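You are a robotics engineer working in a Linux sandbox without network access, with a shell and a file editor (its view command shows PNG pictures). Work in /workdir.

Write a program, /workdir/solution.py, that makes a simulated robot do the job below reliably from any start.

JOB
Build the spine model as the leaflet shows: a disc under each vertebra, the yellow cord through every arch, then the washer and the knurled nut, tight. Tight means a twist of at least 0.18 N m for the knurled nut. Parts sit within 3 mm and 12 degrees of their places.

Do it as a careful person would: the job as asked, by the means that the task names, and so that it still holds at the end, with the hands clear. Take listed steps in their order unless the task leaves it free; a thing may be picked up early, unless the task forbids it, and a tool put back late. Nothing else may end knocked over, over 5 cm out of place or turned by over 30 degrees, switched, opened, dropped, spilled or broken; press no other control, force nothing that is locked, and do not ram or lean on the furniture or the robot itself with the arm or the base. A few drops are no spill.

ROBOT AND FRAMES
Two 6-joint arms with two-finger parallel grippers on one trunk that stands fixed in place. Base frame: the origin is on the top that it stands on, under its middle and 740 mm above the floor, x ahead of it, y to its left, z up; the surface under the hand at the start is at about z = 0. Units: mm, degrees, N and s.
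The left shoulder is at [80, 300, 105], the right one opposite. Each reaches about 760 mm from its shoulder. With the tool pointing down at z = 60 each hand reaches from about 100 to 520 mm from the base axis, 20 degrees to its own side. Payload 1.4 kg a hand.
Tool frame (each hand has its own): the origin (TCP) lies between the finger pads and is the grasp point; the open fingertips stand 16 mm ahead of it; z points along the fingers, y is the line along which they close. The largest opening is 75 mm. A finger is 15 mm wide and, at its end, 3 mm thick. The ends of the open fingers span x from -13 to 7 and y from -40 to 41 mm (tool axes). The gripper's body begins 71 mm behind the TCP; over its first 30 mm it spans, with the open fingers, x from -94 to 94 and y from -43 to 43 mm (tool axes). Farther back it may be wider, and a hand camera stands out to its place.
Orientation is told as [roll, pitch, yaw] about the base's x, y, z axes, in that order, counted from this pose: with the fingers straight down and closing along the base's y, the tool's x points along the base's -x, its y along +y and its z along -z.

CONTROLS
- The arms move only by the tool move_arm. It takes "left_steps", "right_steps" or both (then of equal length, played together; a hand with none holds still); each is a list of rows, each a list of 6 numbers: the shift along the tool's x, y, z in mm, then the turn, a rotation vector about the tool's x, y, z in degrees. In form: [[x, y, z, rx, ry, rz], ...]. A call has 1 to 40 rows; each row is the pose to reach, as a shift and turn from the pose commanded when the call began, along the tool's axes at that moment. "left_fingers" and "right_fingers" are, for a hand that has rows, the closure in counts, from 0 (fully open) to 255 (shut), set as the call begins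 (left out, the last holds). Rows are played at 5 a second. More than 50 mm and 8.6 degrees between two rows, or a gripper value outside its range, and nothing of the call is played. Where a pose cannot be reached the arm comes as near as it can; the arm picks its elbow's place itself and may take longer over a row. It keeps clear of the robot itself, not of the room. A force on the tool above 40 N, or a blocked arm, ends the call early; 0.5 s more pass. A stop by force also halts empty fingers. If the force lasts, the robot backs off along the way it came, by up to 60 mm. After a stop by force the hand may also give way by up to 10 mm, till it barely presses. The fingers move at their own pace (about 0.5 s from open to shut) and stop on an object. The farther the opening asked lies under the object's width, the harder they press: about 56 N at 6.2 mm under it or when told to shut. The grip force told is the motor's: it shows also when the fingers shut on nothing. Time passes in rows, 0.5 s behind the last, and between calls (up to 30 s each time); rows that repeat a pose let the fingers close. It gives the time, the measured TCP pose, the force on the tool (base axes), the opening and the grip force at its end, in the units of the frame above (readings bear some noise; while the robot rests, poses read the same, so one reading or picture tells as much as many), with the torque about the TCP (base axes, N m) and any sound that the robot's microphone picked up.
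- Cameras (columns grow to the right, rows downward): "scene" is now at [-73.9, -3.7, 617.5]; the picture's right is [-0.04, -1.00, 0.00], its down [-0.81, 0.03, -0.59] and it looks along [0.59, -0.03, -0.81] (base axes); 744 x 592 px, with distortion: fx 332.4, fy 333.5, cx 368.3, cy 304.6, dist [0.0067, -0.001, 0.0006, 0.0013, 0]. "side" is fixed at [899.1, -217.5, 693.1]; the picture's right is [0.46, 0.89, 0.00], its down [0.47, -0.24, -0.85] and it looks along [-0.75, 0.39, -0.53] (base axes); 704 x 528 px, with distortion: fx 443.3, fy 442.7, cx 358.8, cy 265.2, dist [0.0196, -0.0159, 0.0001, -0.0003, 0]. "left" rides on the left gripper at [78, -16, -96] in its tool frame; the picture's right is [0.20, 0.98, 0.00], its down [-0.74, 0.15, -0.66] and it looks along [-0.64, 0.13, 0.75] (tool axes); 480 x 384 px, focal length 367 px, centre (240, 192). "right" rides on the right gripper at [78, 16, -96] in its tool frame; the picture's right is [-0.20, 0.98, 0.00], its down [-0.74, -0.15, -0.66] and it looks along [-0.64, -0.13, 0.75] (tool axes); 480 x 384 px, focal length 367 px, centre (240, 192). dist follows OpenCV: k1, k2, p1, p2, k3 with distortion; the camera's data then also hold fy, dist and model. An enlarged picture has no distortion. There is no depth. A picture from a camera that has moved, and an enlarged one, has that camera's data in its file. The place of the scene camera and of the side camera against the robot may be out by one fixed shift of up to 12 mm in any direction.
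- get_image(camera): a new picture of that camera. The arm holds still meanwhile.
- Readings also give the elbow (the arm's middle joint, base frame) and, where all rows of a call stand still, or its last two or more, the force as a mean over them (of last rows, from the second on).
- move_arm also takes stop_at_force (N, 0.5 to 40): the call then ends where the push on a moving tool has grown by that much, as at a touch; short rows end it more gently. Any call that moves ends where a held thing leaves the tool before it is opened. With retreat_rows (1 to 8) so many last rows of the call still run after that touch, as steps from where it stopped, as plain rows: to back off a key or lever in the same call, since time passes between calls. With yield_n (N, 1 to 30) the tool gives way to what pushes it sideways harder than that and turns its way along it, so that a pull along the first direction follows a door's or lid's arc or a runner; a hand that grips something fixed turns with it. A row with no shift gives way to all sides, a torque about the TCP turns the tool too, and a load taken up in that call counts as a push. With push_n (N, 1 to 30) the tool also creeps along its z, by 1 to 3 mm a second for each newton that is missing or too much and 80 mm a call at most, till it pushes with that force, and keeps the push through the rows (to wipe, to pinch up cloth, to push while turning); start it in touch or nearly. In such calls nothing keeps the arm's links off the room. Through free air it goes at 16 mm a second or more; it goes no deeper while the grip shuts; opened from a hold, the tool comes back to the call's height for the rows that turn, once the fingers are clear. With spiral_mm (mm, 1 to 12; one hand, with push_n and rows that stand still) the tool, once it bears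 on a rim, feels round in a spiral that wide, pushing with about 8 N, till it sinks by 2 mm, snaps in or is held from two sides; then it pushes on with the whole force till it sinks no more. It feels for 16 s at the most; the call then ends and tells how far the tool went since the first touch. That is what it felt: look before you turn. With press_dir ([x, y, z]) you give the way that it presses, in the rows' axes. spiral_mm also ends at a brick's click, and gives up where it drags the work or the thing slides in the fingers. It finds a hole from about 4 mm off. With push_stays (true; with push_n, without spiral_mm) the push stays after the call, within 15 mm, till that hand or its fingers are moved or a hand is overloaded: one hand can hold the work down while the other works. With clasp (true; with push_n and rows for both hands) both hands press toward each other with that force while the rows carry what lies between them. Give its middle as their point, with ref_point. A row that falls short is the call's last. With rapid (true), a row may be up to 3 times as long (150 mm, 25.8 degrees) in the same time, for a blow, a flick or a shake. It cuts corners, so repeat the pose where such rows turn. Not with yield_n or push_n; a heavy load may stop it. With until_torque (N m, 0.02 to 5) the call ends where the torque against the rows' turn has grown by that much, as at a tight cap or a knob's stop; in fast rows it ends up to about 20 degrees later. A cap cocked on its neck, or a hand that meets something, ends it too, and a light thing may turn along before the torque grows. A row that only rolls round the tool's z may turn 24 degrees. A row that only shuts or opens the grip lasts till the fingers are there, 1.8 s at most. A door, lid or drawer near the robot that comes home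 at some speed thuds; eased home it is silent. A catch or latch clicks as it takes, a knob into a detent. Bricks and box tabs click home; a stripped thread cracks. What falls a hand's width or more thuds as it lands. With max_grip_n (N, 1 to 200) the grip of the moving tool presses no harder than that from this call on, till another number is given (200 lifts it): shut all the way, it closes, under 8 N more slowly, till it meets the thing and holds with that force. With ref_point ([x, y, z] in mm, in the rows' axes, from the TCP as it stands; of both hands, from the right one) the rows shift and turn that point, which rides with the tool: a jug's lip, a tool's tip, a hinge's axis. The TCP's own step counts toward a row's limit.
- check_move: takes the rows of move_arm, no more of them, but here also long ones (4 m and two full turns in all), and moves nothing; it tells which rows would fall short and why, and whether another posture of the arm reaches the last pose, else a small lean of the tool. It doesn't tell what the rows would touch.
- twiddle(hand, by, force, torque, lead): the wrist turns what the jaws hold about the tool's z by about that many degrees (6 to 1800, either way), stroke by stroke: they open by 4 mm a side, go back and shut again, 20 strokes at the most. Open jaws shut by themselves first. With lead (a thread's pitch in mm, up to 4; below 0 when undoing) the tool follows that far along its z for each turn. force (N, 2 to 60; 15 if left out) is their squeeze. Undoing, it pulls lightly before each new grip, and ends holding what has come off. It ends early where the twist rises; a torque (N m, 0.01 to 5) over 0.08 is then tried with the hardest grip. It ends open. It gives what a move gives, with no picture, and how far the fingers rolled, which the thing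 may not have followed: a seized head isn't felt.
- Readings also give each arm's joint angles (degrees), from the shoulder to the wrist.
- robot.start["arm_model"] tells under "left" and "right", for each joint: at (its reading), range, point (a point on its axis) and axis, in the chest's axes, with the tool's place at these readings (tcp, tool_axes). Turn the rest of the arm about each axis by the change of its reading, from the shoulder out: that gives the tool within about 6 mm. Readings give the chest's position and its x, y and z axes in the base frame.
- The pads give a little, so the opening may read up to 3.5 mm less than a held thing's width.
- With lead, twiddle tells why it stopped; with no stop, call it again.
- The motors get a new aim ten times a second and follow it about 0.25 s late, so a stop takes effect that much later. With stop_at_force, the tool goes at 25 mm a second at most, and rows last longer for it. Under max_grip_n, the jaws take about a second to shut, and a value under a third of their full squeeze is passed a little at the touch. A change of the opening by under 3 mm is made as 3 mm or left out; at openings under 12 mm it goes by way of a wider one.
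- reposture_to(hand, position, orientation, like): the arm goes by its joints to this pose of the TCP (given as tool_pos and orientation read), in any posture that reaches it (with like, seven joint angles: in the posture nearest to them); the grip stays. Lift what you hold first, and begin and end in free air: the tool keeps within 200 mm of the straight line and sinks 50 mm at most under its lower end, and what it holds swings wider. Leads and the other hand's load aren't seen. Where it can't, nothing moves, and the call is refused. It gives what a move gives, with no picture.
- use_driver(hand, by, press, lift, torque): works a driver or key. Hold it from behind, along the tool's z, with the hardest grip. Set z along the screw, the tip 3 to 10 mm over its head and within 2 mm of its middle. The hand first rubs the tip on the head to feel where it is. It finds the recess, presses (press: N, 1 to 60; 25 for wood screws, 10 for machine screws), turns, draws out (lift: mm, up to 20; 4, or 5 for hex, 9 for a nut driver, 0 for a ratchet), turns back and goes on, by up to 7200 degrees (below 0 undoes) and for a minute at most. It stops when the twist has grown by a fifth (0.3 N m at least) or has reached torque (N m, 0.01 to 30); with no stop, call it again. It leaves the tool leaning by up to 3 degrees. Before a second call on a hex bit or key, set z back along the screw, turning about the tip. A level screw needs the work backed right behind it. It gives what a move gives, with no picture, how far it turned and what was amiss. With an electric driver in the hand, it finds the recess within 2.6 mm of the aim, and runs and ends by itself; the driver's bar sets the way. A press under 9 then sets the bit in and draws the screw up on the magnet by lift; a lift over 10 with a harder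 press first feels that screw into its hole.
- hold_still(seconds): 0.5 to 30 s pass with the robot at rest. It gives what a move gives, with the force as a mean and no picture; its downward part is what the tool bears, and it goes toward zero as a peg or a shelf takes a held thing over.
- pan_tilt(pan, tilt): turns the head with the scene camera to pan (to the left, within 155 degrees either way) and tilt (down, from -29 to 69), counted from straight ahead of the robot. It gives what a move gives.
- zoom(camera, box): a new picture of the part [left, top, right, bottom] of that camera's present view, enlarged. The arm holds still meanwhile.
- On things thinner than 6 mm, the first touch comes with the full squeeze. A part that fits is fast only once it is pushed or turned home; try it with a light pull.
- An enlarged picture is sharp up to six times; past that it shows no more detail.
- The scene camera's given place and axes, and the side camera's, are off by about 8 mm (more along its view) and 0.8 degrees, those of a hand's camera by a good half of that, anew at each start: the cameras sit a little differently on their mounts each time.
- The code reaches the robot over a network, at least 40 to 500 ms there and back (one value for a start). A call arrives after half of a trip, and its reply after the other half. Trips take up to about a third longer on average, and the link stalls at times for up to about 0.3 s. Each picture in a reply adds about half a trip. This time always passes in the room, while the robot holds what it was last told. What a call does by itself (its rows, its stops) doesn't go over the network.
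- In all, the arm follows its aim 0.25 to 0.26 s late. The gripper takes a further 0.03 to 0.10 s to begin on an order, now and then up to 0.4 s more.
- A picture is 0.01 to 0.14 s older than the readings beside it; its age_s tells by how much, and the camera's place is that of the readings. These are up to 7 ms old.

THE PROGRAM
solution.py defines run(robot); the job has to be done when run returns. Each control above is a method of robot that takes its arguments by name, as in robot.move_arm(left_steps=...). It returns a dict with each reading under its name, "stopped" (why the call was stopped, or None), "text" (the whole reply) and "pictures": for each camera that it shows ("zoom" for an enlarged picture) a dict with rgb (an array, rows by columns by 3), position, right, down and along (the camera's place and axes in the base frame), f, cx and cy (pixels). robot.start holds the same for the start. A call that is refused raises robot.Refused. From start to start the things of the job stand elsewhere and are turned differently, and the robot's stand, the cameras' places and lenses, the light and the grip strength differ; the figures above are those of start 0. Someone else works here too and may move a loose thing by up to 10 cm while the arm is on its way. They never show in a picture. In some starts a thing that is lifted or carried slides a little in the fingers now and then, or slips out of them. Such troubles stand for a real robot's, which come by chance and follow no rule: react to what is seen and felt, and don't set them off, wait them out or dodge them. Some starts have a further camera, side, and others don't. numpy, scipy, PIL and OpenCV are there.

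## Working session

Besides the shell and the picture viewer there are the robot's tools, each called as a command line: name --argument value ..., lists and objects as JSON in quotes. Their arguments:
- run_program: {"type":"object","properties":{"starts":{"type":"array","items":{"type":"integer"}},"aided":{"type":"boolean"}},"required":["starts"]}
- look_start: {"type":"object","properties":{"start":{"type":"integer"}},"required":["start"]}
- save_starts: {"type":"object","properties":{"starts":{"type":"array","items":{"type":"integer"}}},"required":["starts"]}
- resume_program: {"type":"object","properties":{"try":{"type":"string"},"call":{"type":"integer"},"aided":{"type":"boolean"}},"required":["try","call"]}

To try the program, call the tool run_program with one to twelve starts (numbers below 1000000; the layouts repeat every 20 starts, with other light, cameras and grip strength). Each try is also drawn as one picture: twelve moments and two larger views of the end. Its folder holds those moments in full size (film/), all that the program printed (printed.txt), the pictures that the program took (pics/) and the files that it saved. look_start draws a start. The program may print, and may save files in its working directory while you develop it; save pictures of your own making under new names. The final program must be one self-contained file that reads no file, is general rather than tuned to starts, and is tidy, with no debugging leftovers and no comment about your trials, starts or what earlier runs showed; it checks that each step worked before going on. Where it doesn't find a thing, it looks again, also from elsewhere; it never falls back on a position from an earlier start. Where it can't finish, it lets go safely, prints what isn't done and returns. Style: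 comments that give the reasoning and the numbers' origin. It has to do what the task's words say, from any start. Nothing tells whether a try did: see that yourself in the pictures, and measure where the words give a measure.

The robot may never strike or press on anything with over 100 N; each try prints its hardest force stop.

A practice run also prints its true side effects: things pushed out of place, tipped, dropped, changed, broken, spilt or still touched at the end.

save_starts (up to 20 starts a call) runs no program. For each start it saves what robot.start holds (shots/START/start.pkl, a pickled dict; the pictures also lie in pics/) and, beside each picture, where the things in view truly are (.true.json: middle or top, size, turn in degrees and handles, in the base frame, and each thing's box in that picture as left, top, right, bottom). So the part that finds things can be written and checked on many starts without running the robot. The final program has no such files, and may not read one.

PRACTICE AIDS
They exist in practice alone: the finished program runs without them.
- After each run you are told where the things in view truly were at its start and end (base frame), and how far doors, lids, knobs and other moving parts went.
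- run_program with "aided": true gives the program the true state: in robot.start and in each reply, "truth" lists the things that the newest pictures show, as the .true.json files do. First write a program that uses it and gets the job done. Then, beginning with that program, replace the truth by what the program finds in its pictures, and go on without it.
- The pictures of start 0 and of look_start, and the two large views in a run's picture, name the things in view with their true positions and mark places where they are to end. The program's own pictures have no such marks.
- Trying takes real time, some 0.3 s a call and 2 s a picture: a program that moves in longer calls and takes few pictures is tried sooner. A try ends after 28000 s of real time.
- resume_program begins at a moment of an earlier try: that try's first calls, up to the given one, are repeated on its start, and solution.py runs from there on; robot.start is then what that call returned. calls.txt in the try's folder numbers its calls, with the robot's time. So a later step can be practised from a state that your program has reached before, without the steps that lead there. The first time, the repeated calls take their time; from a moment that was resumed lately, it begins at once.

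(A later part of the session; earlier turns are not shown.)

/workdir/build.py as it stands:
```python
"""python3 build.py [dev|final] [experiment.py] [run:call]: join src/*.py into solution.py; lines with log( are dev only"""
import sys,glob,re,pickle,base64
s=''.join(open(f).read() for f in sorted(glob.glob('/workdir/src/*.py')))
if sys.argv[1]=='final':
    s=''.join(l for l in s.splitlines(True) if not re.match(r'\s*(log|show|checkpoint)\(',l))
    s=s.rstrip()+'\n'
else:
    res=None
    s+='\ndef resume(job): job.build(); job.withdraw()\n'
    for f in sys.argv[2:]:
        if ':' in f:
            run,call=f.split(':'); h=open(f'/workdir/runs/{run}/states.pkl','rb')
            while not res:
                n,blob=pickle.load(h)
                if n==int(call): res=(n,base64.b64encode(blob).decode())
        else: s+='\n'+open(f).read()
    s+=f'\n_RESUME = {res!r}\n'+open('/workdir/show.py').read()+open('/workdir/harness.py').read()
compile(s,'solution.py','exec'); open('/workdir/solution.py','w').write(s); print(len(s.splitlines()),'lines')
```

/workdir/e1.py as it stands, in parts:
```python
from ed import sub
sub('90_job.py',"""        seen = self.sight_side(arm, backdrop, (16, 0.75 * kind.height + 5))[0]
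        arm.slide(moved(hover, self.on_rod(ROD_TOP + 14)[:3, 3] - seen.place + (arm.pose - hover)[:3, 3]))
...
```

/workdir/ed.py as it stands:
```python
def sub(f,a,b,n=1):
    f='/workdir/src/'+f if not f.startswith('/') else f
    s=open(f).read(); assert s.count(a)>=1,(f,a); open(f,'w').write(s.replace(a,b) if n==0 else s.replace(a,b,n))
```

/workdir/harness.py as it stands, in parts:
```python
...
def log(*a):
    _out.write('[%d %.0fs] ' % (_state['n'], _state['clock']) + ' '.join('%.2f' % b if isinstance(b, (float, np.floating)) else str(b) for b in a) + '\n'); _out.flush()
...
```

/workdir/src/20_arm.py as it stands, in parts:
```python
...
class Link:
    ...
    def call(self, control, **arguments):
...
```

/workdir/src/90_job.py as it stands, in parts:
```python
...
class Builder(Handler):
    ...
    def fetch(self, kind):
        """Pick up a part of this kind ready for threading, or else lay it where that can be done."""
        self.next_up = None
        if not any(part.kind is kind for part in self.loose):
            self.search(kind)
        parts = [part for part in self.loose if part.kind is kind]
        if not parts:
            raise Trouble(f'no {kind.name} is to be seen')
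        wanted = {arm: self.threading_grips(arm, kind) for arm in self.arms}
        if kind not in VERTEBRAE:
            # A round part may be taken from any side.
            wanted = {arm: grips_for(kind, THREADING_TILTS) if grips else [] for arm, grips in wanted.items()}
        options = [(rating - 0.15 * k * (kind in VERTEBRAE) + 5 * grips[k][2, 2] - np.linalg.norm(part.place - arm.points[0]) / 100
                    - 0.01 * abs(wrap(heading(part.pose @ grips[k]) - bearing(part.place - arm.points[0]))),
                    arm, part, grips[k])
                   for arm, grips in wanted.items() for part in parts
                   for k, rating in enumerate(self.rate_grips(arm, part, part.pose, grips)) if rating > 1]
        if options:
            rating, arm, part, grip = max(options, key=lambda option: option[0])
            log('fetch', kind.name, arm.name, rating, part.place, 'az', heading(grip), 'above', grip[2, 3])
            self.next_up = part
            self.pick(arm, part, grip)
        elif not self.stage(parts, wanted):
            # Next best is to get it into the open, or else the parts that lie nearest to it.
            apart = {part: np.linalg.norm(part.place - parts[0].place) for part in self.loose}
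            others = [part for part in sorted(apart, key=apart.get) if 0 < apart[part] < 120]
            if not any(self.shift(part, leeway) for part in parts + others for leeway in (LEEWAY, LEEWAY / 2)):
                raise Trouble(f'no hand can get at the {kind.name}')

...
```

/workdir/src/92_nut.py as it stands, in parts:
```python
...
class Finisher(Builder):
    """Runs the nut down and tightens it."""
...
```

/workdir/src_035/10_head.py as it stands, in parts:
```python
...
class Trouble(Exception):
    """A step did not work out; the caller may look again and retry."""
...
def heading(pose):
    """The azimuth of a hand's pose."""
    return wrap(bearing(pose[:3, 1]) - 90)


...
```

```bash
cd /workdir && cat src/50_vision.py
```

```text
# ------------------------------------------------------------------ seeing

def picture_pose(picture):
    pose = rigid(picture['position'])
    pose[:3, :3] = Rotation.from_matrix(np.c_[picture['right'], picture['down'], picture['along']]).as_matrix()
    return pose


class Camera:
    """The scene camera or, with an arm, a hand's camera."""

    def __init__(self, link, name, arm=None):
        self.link, self.name, self.arm = link, name, arm
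        picture = link.robot.start['pictures'][name]
        self.size = np.array(picture['rgb'].shape[1::-1])
        self.f, self.middle = picture['f'], np.array([picture['cx'], picture['cy']])
        self.given = self.carried(picture)
        self.mount = np.zeros(6)        # error of the given place, in the camera's own axes

    def carried(self, picture):
        """The picture's given pose against what carries the camera."""
        carrier = self.arm.fk(self.arm.read) if self.arm else np.eye(4)
        return np.linalg.inv(carrier) @ picture_pose(picture)

    @property
    def local(self):
        return self.given @ rigid(self.mount[:3], self.mount[3:])

    @property
    def pose(self):
        return self.arm.pose @ self.local if self.arm else self.local

    def look(self, point=None, half=None):
        """A whole picture, or one enlarged to show this many mm round a point."""
        if point is None:
            return View(self, self.link.call('get_image', camera=self.name)['pictures'][self.name])
        seen = apply(np.linalg.inv(self.pose), point)
        # Enlarging more than six times shows nothing new.
        share = np.clip(2 * half * self.f * np.linalg.norm(seen) / seen[2] ** 2 / self.size[1], 1 / 6, 1)
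        low = np.clip(self.middle + self.f * seen[:2] / seen[2] - share * self.size / 2, 0, (1 - share) * self.size)
        box = [int(v) for v in (*low, *(low + share * self.size))]
        return View(self, self.link.call('zoom', camera=self.name, box=box)['pictures']['zoom'])


class View:
    """A picture. Its pose is worked out anew each time, so it follows the calibration."""

    def __init__(self, camera, picture):
        self.camera, self.rgb, self.f = camera, np.asarray(picture['rgb'], np.uint8), picture['f']
        self.middle = np.array([picture['cx'], picture['cy']]) - 0.5    # given for pixel corners
        self.given = camera.carried(picture)
        self.angles = camera.arm.q - camera.arm.offset if camera.arm else None

    @property
    def local(self):
        return self.given @ rigid(self.camera.mount[:3], self.camera.mount[3:])

    @property
    def pose(self):
        arm = self.camera.arm
        return arm.fk(self.angles + arm.offset) @ self.local if arm else self.local

    @property
    def lens(self):
        """The projection of directions in the base frame."""
        return np.c_[self.f * np.eye(3, 2), [*self.middle, 1]] @ self.pose[:3, :3].T

    def pixels(self, points):
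        seen = apply(np.linalg.inv(self.pose), points)
        return self.middle + self.f * seen[..., :2] / np.maximum(seen[..., 2:], 1)

    def border(self, points):
        """How many pixels inside the picture the points lie."""
        at = self.pixels(points)
        return np.minimum(at, np.array(self.rgb.shape[1::-1]) - 1 - at).min(axis=-1)

    def colours(self, points):
        """The picture resampled at a grid of points."""
        at = self.pixels(points).astype(np.float32)
        stride = np.median(np.linalg.norm(np.diff(at, axis=1), axis=2))
        rgb = cv2.GaussianBlur(self.rgb, (0, 0), min(stride, 20) / 2.5) if stride > 1.3 else self.rgb
        return cv2.remap(rgb, at[..., 0], at[..., 1], cv2.INTER_CUBIC, borderMode=cv2.BORDER_REPLICATE)


class Stencil(View):
    """A view in which only that is light which an earlier one from the same place does not show."""

    def __init__(self, view, earlier):
        vars(self).update(vars(view))
        now, before = (cv2.GaussianBlur(np.float32(each.rgb), (0, 0), 1.0) + 1 for each in (view, earlier))

        def laid_over(creep):
            warp = (np.eye(3) + np.outer([*creep, 0], UP)) @ view.lens @ np.linalg.inv(earlier.lens)
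            return cv2.warpPerspective(before, warp, now.shape[1::-1], borderMode=cv2.BORDER_REPLICATE)

        # A resting arm may creep by a few pixels unread, and the exposure differs from picture to picture.
        window = cv2.createHanningWindow(now.shape[1::-1], cv2.CV_32F)
        creep = cv2.phaseCorrelate(np.log(laid_over((0, 0))[..., 1]), np.log(now[..., 1]), window)[0]
        then = laid_over(np.multiply(creep, np.hypot(*creep) < 12))
        ratios = (now / then).reshape(-1, 3)
        counts, edges = np.histogram(ratios[:, 1], 50, (0.7, 1.4))
        then *= np.median(ratios[np.abs(ratios[:, 1] - edges[np.argmax(counts)]) < 0.05], axis=0)
        # Grain makes a difference of up to 4 per cent, and more along sharp edges.
        change = np.abs(now - then) - 0.15 * (cv2.dilate(then, None) - cv2.erode(then, None))
        light = np.interp((change / (np.minimum(now, then) + 25)).max(axis=2), [0.04, 0.14], [100, 200])
        self.rgb = np.uint8(np.dstack([light] * 3))


def on_level(eye, through, z):
    """Where the ray from the eye through a point reaches height z."""
    return eye + (through - eye) * (z - eye[2]) / (through[2] - eye[2])


class Patch:
    """An upright cut-out of a view round a point, measured in mm at that point's distance.

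    Outlines are matched against the direction of its edges, whose strength is capped,
    so neither the light nor the background's contrast matters much.
    """

    def __init__(self, view, centre, half, scale, tone, screens=None, smear=0.0):
        self.view, self.centre, self.scale = view, np.asarray(centre, float), scale
        self.eye = view.pose[:3, 3]
        self.depth = np.linalg.norm(self.centre - self.eye)
        along = unit(self.centre - self.eye)
        right = unit(np.cross(along, UP))
        self.axes = np.array([right, np.cross(along, right), along])
        self.half = int(half * scale)
        ticks = np.arange(-self.half, self.half + 1) / scale
        self.points = self.point(np.stack(np.meshgrid(ticks, ticks), axis=-1))
        self.rgb = cv2.blur(view.colours(self.points), (1, 2 * int(smear * scale) + 1))
        self.shown = (view.border(self.points) > 2).astype(np.uint8)
        if screens is not None:
            spots, radii, depths = self.circles(screens[0], screens[1] + 1.5)
            hides = (depths > 10) & (depths < self.depth + 10) & (np.abs(spots).max(axis=1) < half + radii)
            for spot, radius in zip(spots[hides] * scale + self.half, radii[hides] * scale):
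                cv2.circle(self.shown, (int(spot[0]), int(spot[1])), int(radius), 0, -1)
        smooth = cv2.GaussianBlur(np.log(self.rgb.astype(np.float32) + 12), (0, 0), 1.0)
        gx, gy = (cv2.Scharr(smooth, -1, k, 1 - k) / 32 for k in (1, 0))
        strength = np.sqrt((gx * gx + gy * gy).mean(axis=2)) + 1e-6
        grain = max(0.008, 3 * np.percentile(strength, 25))
        # Two layers hold an edge's direction without its sign, two the rise of the thing's own tone.
        plain = np.dstack([(gx * gx - gy * gy).mean(axis=2), 2 * (gx * gy).mean(axis=2)])
        rise = np.dstack([gx @ tone, gy @ tone])
        self.toned = np.any(tone)
        self.field = np.dstack([plain / (strength * (strength + grain))[..., None],
                                rise / (np.linalg.norm(rise, axis=2, keepdims=True) + 2 * grain)])
        self.field = (self.field * self.shown[..., None]).astype(np.float32)

    def point(self, shift):
        return self.centre + shift @ self.axes[:2]

    def flat(self, points):
        seen = (points - self.eye) @ self.axes.T
        return seen[..., :2] * self.depth / np.maximum(seen[..., 2:], 1)

    def circles(self, centres, radii):
        depth = (centres - self.eye) @ self.axes[2]
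        return self.flat(centres), radii * self.depth / np.maximum(depth, 1), depth

    def at(self, image, spots):
        index = np.clip(np.round(spots * self.scale).astype(int) + self.half, 0, 2 * self.half)
        return image[index[:, 1], index[:, 0]]

    def scores(self, outline, reach):
        """The outline's fit, 1 at best, for every shift up to reach (across, down) in mm.

        An outline has a row for each sample: x, y, outward normal, weight, and 1 if the
        thing's tone falls outward there.
        """
        half = self.half - np.round(np.broadcast_to(reach, 2) * self.scale).astype(int)
        spots = outline[:, :2] * self.scale + half
        keep = ((spots >= 0) & (spots < 2 * half)).all(axis=1)
        spots, (nx, ny, weight, edge) = spots[keep], outline[keep, 2:].T
        signed = 0.5 * edge * self.toned
        values = np.c_[(1 - signed) * (nx * nx - ny * ny), (1 - signed) * 2 * nx * ny, -signed * nx, -signed * ny]
        template = np.zeros((2 * half[1] + 1, 2 * half[0] + 1, 4), np.float32)
        for corner in ((0, 0), (0, 1), (1, 0), (1, 1)):
            cell = spots.astype(int) + corner
            share = (1 - np.abs(spots - cell)).prod(axis=1) * weight / outline[:, 4].sum()
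            np.add.at(template, (cell[:, 1], cell[:, 0]), values * share[:, None])
        return cv2.matchTemplate(self.field, template, cv2.TM_CCORR)

    def match(self, outline, reach):
        """The best fit and the shift that gives it."""
        scores = self.scores(outline, reach)
        row, column = np.unravel_index(np.argmax(scores), scores.shape)
        top = np.array([summit(scores[row], column), summit(scores[:, column], row)])
        return scores[row, column], (top - (np.array(scores.shape[::-1]) - 1) / 2) / self.scale

    def adjust(self, outline_of, doubts):
        """The values (mm or degrees, each about 0) that lay an outline finely on the edges near it."""
        outline = outline_of(np.zeros(len(doubts)))
        outline = outline[self.at(self.shown, outline[:, :2]) > 0]
        if len(outline) < 8:
            return np.zeros(len(doubts))
        spots, normals = outline[:, :2], outline[:, 2:4]
        rates = []
        for change in np.eye(len(doubts)):
            other = outline_of(change)[:, :4]
            other = other[cKDTree(other * [1, 1, 3, 3]).query(outline[:, :4] * [1, 1, 3, 3])[1]]
            rates.append(((other[:, :2] - spots) * unit(normals + other[:, 2:])).sum(axis=1))
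        rates = np.clip(np.transpose(rates), -1.3, 1.3)
        ticks = np.arange(-25, 26) / 10
        at = ((spots[:, None] + ticks[:, None] * normals[:, None]) * self.scale + self.half).astype(np.float32)
        across = cv2.remap(cv2.GaussianBlur(self.rgb.astype(np.float32), (0, 0), 0.7), at, None, cv2.INTER_CUBIC)
        steep = (np.gradient(across, 0.1 * self.scale, axis=1) ** 2).mean(axis=2) + 1e-3
        values = np.zeros(len(doubts))
        for window in np.geomspace(1.0, 0.9 / self.scale, 14):
            pull = steep * np.exp(-0.5 * ((ticks - (rates @ values)[:, None]) / window) ** 2) + 1e-12
            # An edge counts in full from about three grey levels a pixel, and is good to 0.3 mm.
            weight = outline[:, 4] * pull.max(axis=1) / (pull.max(axis=1) + 9) / 0.3 ** 2
            values = np.linalg.solve(rates.T * weight @ rates + np.diag(1 / np.square(doubts)),
                                     rates.T * weight @ (pull @ ticks / pull.sum(axis=1)))
        return values

    def locate(self, outline, reach):
        """The best fit of a rigid outline, and its finely adjusted shift."""
        score, shift = self.match(outline, reach)
        doubts = np.clip(np.broadcast_to(reach, 2), 1e-3, 1)
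        return score, shift + self.adjust(lambda more: outline + np.r_[shift + more, 0, 0, 0, 0], doubts)

    def share_shown(self, outline, shift):
        return np.average(self.at(self.shown, outline[:, :2] + shift), weights=outline[:, 4])


def summit(values, index):
    """The top of the parabola through a maximum and its neighbours."""
    if not 0 < index < len(values) - 1:
        return float(index)
    before, top, after = values[index - 1:index + 2]
    return index + 0.5 * (before - after) / min(before - 2 * top + after, -1e-9)


def samples(polygon, weight=1.0, edge=1.0):
    """Outline rows along a closed convex polygon, about one to the mm."""
    sides = np.roll(polygon, -1, axis=0) - polygon
    along = np.r_[0, np.cumsum(np.linalg.norm(sides, axis=1))]
    count = int(along[-1]) + 8
    at = (np.arange(count) + 0.5) * along[-1] / count
    k = np.searchsorted(along, at) - 1
    spots = polygon[k] + unit(sides[k]) * (at - along[k])[:, None]
    normals = unit(sides[k])[:, ::-1] * [1, -1]
    normals *= np.sign(((spots - polygon.mean(axis=0)) * normals).sum())
    return np.c_[spots, normals, np.full(count, weight * along[-1] / count), np.full(count, edge)]


CIRCLE = level(np.arange(0, 360, 7.5))


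def silhouette(clouds):
    """The outline of the union of the convex hulls of some flat point clouds."""
    hulls = [cv2.convexHull(cloud.astype(np.float32))[:, 0].astype(float) for cloud in clouds]
    outline = np.vstack([samples(hull) for hull in hulls])
    low = outline[:, :2].min(axis=0) - 2
    filled = np.zeros(((outline[:, :2].max(axis=0) + 2 - low) * 4).astype(int)[::-1], np.uint8)
    for hull in hulls:
        cv2.fillConvexPoly(filled, np.round((hull - low) * 4).astype(np.int32), 1)
    outside = np.round((outline[:, :2] + 0.5 * outline[:, 2:4] - low) * 4).astype(int)
    return outline[filled[outside[:, 1], outside[:, 0]] == 0]


def rod_clouds(patch, shape, pose):
    ends = [patch.circles(apply(pose, end.reshape(-1, 3)), shape.radii) for end in (shape.starts, shape.ends)]
    return list(np.hstack([spots[:, None] + radii[:, None, None] * CIRCLE[::2, :2] for spots, radii, _ in ends]))


def part_outline(patch, kind, pose):
    """A part's silhouette, the near rim of its top and the rim of its hole."""
    def ring(half_axes, z):
        return patch.flat(apply(pose, CIRCLE * [*half_axes, 0] + z * UP))

    clouds = [np.vstack([ring(kind.half_axes - inset, z) for inset, z in rings]) for rings in kind.pieces]
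    outline = [silhouette(clouds + rod_clouds(patch, kind.shape, pose))]
    # The top's edges fade out as the view gets grazing.
    plain = min(1, 5 * unit(patch.eye - pose[:3, 3] - kind.height * pose[:3, 2]) @ pose[:3, 2] - 0.15)
    if plain > 0 and not isinstance(patch.view, Stencil):
        rim = samples(ring(kind.half_axes - kind.pieces[-1][-1][0], kind.height), plain * (0.5 if kind.hue is None else 0.2), 0)
        hole = ring([kind.hole] * 2, kind.height)
        inward = unit(np.roll(hole, 1, axis=0) - np.roll(hole, -1, axis=0))[:, ::-1] * [-1, 1]
        outline += [rim[rim[:, 2:4] @ (patch.axes[:2] @ pose[:3, 2]) < 0],
                    np.c_[hole, inward, np.tile([1.3 * plain, kind is DISC], (len(hole), 1))]]
    return np.vstack(outline)


class Sighting:
    """A part's match in one view, sought up to reach mm from where it is expected."""

    def __init__(self, view, part, reach, scale, screens=None):
        self.kind, self.reach = part.kind, reach
        shape = part.kind.shape
        extent = np.linalg.norm(np.maximum(-shape.low, shape.high) * [1, 0, 1]) + 6
        # A disc is lighter than the mat, but not than what shows behind it once it is lifted.
        tone = part.kind.tone * (part.kind is not DISC or part.place[2] < 40)
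        if isinstance(view, Stencil):
            tone = -NUT.tone
        self.patch = Patch(view, part.top, extent + np.max(reach), scale, tone, screens)
        self.fit(part.pose)

    def fit(self, pose):
        """Match the part as it is turned in this pose."""
        part = Part(self.kind, pose).with_top(self.patch.centre)
        self.outline = part_outline(self.patch, self.kind, part.pose)
        score, self.shift = self.patch.match(self.outline, self.reach)
        self.shown = self.patch.share_shown(self.outline, self.shift)
        self.score = score / max(self.shown, 0.5)
        self.part = part.with_top(self.patch.point(self.shift))
        return score

    def sharpen(self, depth=5.0, axes=(), turn=4.0, across=1.0):
        """Fit finely; the distance, told by the apparent size, and the turns may change by about so much."""
        start = self.part

        def changed(values):
            pose = turned(start.pose, values[3:] @ np.reshape(axes, (-1, 3)), start.top)
            return moved(pose, values[:2] @ self.patch.axes[:2] + values[2] * unit(start.top - self.patch.eye))

        values = self.patch.adjust(lambda v: part_outline(self.patch, self.kind, changed(v)),
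                                   [across, 1, depth] + [turn] * len(axes))
        self.part = Part(self.kind, changed(values))
        self.shift = self.patch.flat(self.part.top)
        self.outline = part_outline(self.patch, self.kind, self.part.pose) - np.r_[self.shift, 0, 0, 0, 0]
        return self

    def at_height(self, z):
        """The part slid along the line of sight until its top is at height z."""
        return self.part.with_top(on_level(self.patch.eye, self.part.top, z))

    def colour(self, radius, percentile=50):
        """Hue, saturation and value on a circle round the hole; on a vertebra below the top, which may glare."""
        spots = self.patch.flat(apply(self.part.pose, CIRCLE * radius + (8 if self.kind in VERTEBRAE else self.kind.height) * UP))
        shown = self.patch.at(self.patch.shown, spots) > 0
        rgb = np.percentile(self.patch.at(self.patch.rgb, spots[shown] if shown.any() else spots), percentile, axis=0)
        return cv2.cvtColor(np.uint8([[rgb]]), cv2.COLOR_RGB2HSV)[0, 0].astype(float)

    def convinces(self, least=0.5):
        """Whether the outline fits and the colour is right."""
        hue, saturation, value = self.colour(9)
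        if self.kind.hue is not None:
            nearest = min(VERTEBRAE, key=lambda kind: abs(wrap(2 * (kind.hue - hue))))
            return self.score > least and saturation > 80 and nearest is self.kind
        dark = value < 0.52 * self.colour(self.kind.radius + 6, 80)[2]
        return self.score > least and (dark if self.kind is NUT else not dark and saturation < 80)


def orient(sightings, axes, steps):
    """Turn a part about these axes, by ever finer steps, while its sightings fit it better."""
    def total(pose):
        return np.mean([sighting.fit(pose) for sighting in sightings])

    best = sightings[0].part.pose
    score = total(best)
    for step in steps:
        for _ in range(4 * bool(axes)):
            poses = [rigid(turn=way * step * np.array(axis)) @ best for axis in axes for way in (-1, 1)]
            scores = [total(pose) for pose in poses]
            if max(scores) <= score:
                break
            best, score = poses[np.argmax(scores)], max(scores)
    return total(best)


def find_yaw(sighting):
    poses = [rigid(turn=yaw * UP) for yaw in range(0, 360, 12)]
    sighting.fit(max(poses, key=sighting.fit))


def find_attitude(sightings, may_lean):
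    """Refine a lying part's turn; it counts as leaning only if that fits clearly better."""
    yaw = [UP] if sightings[0].kind in VERTEBRAE else []
    first = sightings[0].part
    for sighting in sightings:
        sighting.fit(rigid(turn=first.yaw * UP))
    flat_score = orient(sightings, yaw, (6, 3, 1.5))
    best = sightings[0].part.pose
    if may_lean:
        leaning = [first.pose] + [rigid(turn=22 * axis) @ best for axis in level(np.arange(0, 360, 45))]
        sightings[0].fit(max(leaning, key=lambda pose: sum(sighting.fit(pose) for sighting in sightings)))
        score = orient(sightings, yaw + [(1, 0, 0), (0, 1, 0)], (8, 4, 2))
        if score > flat_score + 0.04 and sightings[0].part.slope > 9:
            best = sightings[0].part.pose
    for sighting in sightings:
        sighting.fit(best)


class Plan:
    """Several views joined into one that looks straight down."""

    pose = rigid((-1e3, 0, 1e6))

    def __init__(self, views):
        self.views = views

    def border(self, points):
        return np.max([view.border(points) for view in self.views], axis=0)

    def colours(self, points):
        best = np.argmax([view.border(points) for view in self.views], axis=0)
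        return np.choose(best[..., None], [view.colours(points) for view in self.views])

    def view_of(self, point):
        return max(self.views, key=lambda view: view.border(point))


def rounded(half_sides, corner):
    """The rim of a rectangle with round corners."""
    return CIRCLE * corner + np.sign(CIRCLE + 1e-6) * [half_sides[0] - corner, half_sides[1] - corner, 0]


def find_plate(plan, near, rim, tone, yaws, reach, scale):
    """Fit and pose of a level plate; what lies above or below the height of near shows shifted in the plan."""
    patch = Patch(plan, near, np.linalg.norm(rim.max(axis=0)) + reach + 4, scale, np.float32(tone))
    ray = near - plan.views[0].pose[:3, 3]
    rims = [apply(rigid(near, yaw * UP), rim) - rim[:, 2:] * ray / ray[2] for yaw in yaws]
    fits = [(*patch.match(silhouette([patch.flat(rim)]), reach), yaw) for rim, yaw in zip(rims, yaws)]
    score, shift, yaw = max(fits, key=lambda fit: fit[0])
    return score, rigid(patch.point(shift), yaw * UP)


def find_leaflet(view, near):
    """The leaflet's pose, from the black square of its last picture."""
    square = apply(near @ rigid(turn=(0, LEAFLET_LEAN - 90, 0)), rounded((35.5, 35.5), 11) + [48, -160, 0])
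    patch = Patch(view, square.mean(axis=0), 160, 0.6, NUT.tone)
    score, shift = patch.match(silhouette([patch.flat(square)]), (110, 25))
    show('leaflet', patch, silhouette([patch.flat(square)]), shift, score)
    return moved(near, (score > 0.4) * (on_level(patch.eye, patch.point(shift), patch.centre[2]) - patch.centre))


def find_equipment(plan, mat):
    """The pose of the equipment right of the mat, from the dark line along its foot."""
    across = np.arange(-MAT_HALF[1] - 90, -MAT_HALF[1] + 10)
    grid = np.dstack(np.meshgrid(np.arange(-120, 300, 2.0), across, 0.0, indexing='ij'))
    light = np.median(np.log(plan.colours(apply(mat, grid))[..., 0] + 12.0), axis=0)
    dip = (np.minimum(np.roll(light, 12), np.roll(light, -12)) - light)[12:-12]
    return mat @ rigid((0, across[12 + np.nonzero(dip >= dip.max() - abs(dip.max()) / 4)[0][-1]], 0))


def find_cord_tip(view, tip, reach, scale, screens=None):
    """Patch, fit and shift of the cord's last 25 mm; it tapers over the last 9."""
    patch = Patch(view, tip, reach + 28, scale, hue_tone(25), screens)
    rings = [(np.cos(a), 9 * np.sin(a) - 9) for a in np.linspace(0, np.pi / 2, 8)] + [(1, -60)]
    outline = silhouette([patch.flat(np.vstack([tip + r * CORD_RADIUS * CIRCLE + z * UP for r, z in rings]))])
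    outline = outline[outline[:, 1] < 22]
    outline[outline[:, 1] < 5, 4] *= 2          # only the end tells the height
    score, shift = patch.locate(outline, reach)
    show('cord', patch, outline, shift, score)
    return patch, score, shift


def candidates(plan, kind, mat, leaflet):
    """The likeliest places of a part's top, from its hole and its colour or rim."""
    patch = Patch(plan, apply(mat, [70, 30, kind.height]), 410, 1.0, kind.tone)
    outline = [samples(kind.hole * CIRCLE[:, :2], 3.0, kind is DISC) * [1, 1, -1, -1, 1, 1]]
    if kind.hue is None:
        outline.append(samples((kind.radius - 0.5) * CIRCLE[:, :2]))
    scores = patch.scores(np.vstack(outline), 385)
    if kind.hue is not None:
        hue, saturation, _ = cv2.split(cv2.cvtColor(patch.rgb, cv2.COLOR_RGB2HSV))
        alike = np.clip(1.5 - np.abs(wrap(2.0 * hue - 2 * kind.hue)) / 16, 0, 1) * (saturation > 90)
        scores = scores + cv2.blur(alike, (25, 25))[25:-25, 25:-25] - 0.7
    rows, columns = np.nonzero((scores == ndimage.maximum_filter(scores, 31)) & (scores > 0.12))
    places = patch.point(np.c_[columns, rows] - 385.0)[np.argsort(-scores[rows, columns])]
    # The leaflet shows look-alikes of every part; in the plan it fans out behind its foot.
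    behind, beside, _ = apply(np.linalg.inv(leaflet), places).T
    return places[(behind < 3) | (np.abs(beside) > 210 + 0.25 * behind)]


def inside_mat(mat, point):
    """How far inside the mat's edge a point lies."""
    return (MAT_HALF - np.abs(apply(np.linalg.inv(mat), point)[..., :2])).min(axis=-1)


def rod_patch(view, foot, low, high, reach, scale, screens=None):
    """Patch and outline of the rod between two heights; smearing it lengthwise smooths the thread."""
    patch = Patch(view, foot + (low + high) / 2 * UP, max((high - low) / 2 + 1, reach + 6), scale, WASHER.tone, screens, 1.0)
    heights = np.arange(low, high)
    spots, radii, _ = patch.circles(foot + np.outer(heights, UP), np.where(heights > THREAD_START, THREAD_RADIUS, ROD_RADIUS))
    return patch, np.array([[x + side * r, y, side, 0, 1, 0] for (x, y), r in zip(spots, radii) for side in (-1, 1)])


def locate_rod(patch, outline, reach):
    """Fit and shift of the rod in one patch; a strip of the cord behind it may be as wide, but is yellow."""
    fits = patch.scores(outline, (reach, 0))[0]
    columns = np.arange(len(fits)) - len(fits) // 2
    colourful = cv2.cvtColor(patch.rgb, cv2.COLOR_RGB2HSV)[:, patch.half + columns, 1].mean(axis=0) / 255
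    rough = np.array([columns[np.argmax(fits - colourful / 2 - np.abs(columns) / patch.scale / 100)] / patch.scale, 0])
    score, shift = patch.locate(outline + np.r_[rough, 0, 0, 0, 0], (0.6, 0))
    return score / max(patch.share_shown(outline, rough), 0.4), rough + shift


def find_rod(cuts, near, reach):
    """The place on which several patches of the rod agree; one alone is easily misled by the cord."""
    ticks = np.arange(-reach, reach, 0.2)
    shifts = np.array([(x, y, 0) for x in ticks for y in ticks])
    total = 0
    for patch, outline in cuts:
        fits = patch.scores(outline, (reach, 0))[0]
        total += np.interp(shifts @ patch.axes[0], (np.arange(len(fits)) - len(fits) // 2) / patch.scale, fits, 0, 0)
    return near + shifts[np.argmax(total)]


def find_fingertip(view, arm, side):
    """Patch, fit and shift of one fingertip of the hand that carries the camera."""
    inner = side * arm.width / 2
    patch = Patch(view, apply(arm.pose, [FINGER_EDGE, inner, 16]), 30, 3.0, NUT.tone)
    outline = silhouette([patch.flat(apply(arm.pose, FINGERTIP * [1, side, 1] + [FINGER_EDGE, inner, 16]))])
    outline = outline[np.linalg.norm(outline[:, :2], axis=1) < 14]
    score, shift = patch.locate(outline, 14)
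    show('tip', patch, outline, shift, score)
    return patch, score, shift
```

```bash
cd /workdir && ./py '
ims=[]
for s in (60,61,62,64,65,67,69,70,73,74,76,78):
    run=f"035_start{s}"; R=Replay(run); n=stream(f"runs/{run}/states.pkl")[0][0]; J=load_state(run,n,R)
    vs=[View(J.scene,decode(c[2])["pictures"]["zoom"]) for c in R.calls[1:14] if c[0]=="zoom"][:6]
    X,Y=np.meshgrid(np.arange(380,20,-1.),np.arange(600,240,-1.),indexing="ij")
    G=np.dstack([X,Y,0*X])
    im=Plan(vs).colours(apply(J.mat,G))[:,:,::-1].copy()
    d=CLOTH.distance(G.reshape(-1,3)).reshape(X.shape); im[np.abs(d)<0.7]=(0,0,255); ims.append(im)
mont(ims,"/tmp/a.png",6,240)
'
```

```text
(no output)
```

View /tmp/a.png

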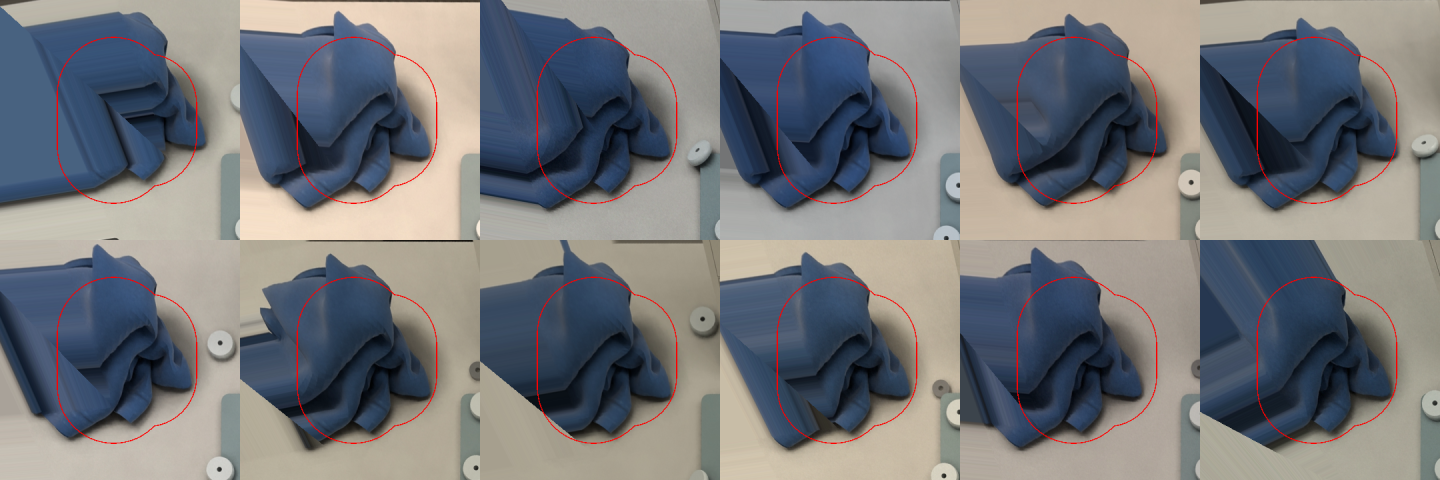

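```bash
cd /workdir && python3 - <<'E'
from ed import sub
sub('90_job.py','''                raise Trouble(f'no hand can get at the {kind.name}')''','''                # With no other grip left, those that failed deserve another try.
                self.failed.clear()
                raise Trouble(f'no hand can get at the {kind.name}')''')
E
cat > x_aided.py <<'E'
MINUTES = 150
def _true(job, tag):
    T = job.link.call('get_image', camera='scene').get('truth', []); T = T.get('things', []) if isinstance(T, dict) else T
    log('true', tag, *[(t['name'][-5:], t['centre'], t.get('yaw'), t.get('tilt')) for t in T if t['name'] in ('knurled nut', 'spine stand')])
_felt, _stroke = Finisher.felt, Finisher.stroke
def _f(self, arm, what):
    v = _felt(self, arm, what)
    if what == 'torque': _true(self, 'felt %.2f az %.1f w %.1f' % (v, heading(arm.pose), arm.width))
    return v
def _s(self, *a):
    if not self.turned: _true(self, 'first')
    _stroke(self, *a); _true(self, 'after %.0f' % self.turned)
Finisher.felt, Finisher.stroke = _f, _s
E
./kt
```

```text
 layout 0;stage purple r;stage orange l;cpu 14;
 layout 1;stage green l;stage orange l;cpu 11;
 layout 2;stage orange l;cpu 11;
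 layout 3;stage orange l;cpu 11;
 layout 4;stage purple r;stage blue l;stage orange l;stage red l;cpu 20;
 layout 5;shift purple right 14.00;stage purple r;stage orange l;cpu 15;
 layout 6;stage orange l;cpu 10;
 layout 7;stage orange l;cpu 11;
 layout 8;stage orange l;cpu 10;
 layout 9;stage orange l;shift disc left 7.00;cpu 11;
 layout 10;stage orange l;cpu 11;
 layout 11;stage green l;cpu 13;
 layout 12;stage orange l;cpu 10;
 layout 13;shift disc left 7.00;cpu 11;
 layout 14;stage orange l;cpu 10;
 layout 15;cpu 10;
 layout 16;stage orange l;stage disc r;cpu 13;
 layout 17;stage green l;stage orange l;cpu 13;
 layout 18;stage purple r;cpu 12;
 layout 19;stage orange l;cpu 11;
```

```bash
cd /workdir && rm -rf src_036 && cp -r src src_036 && python3 build.py dev x_aided.py
```

```text
2258 lines
```

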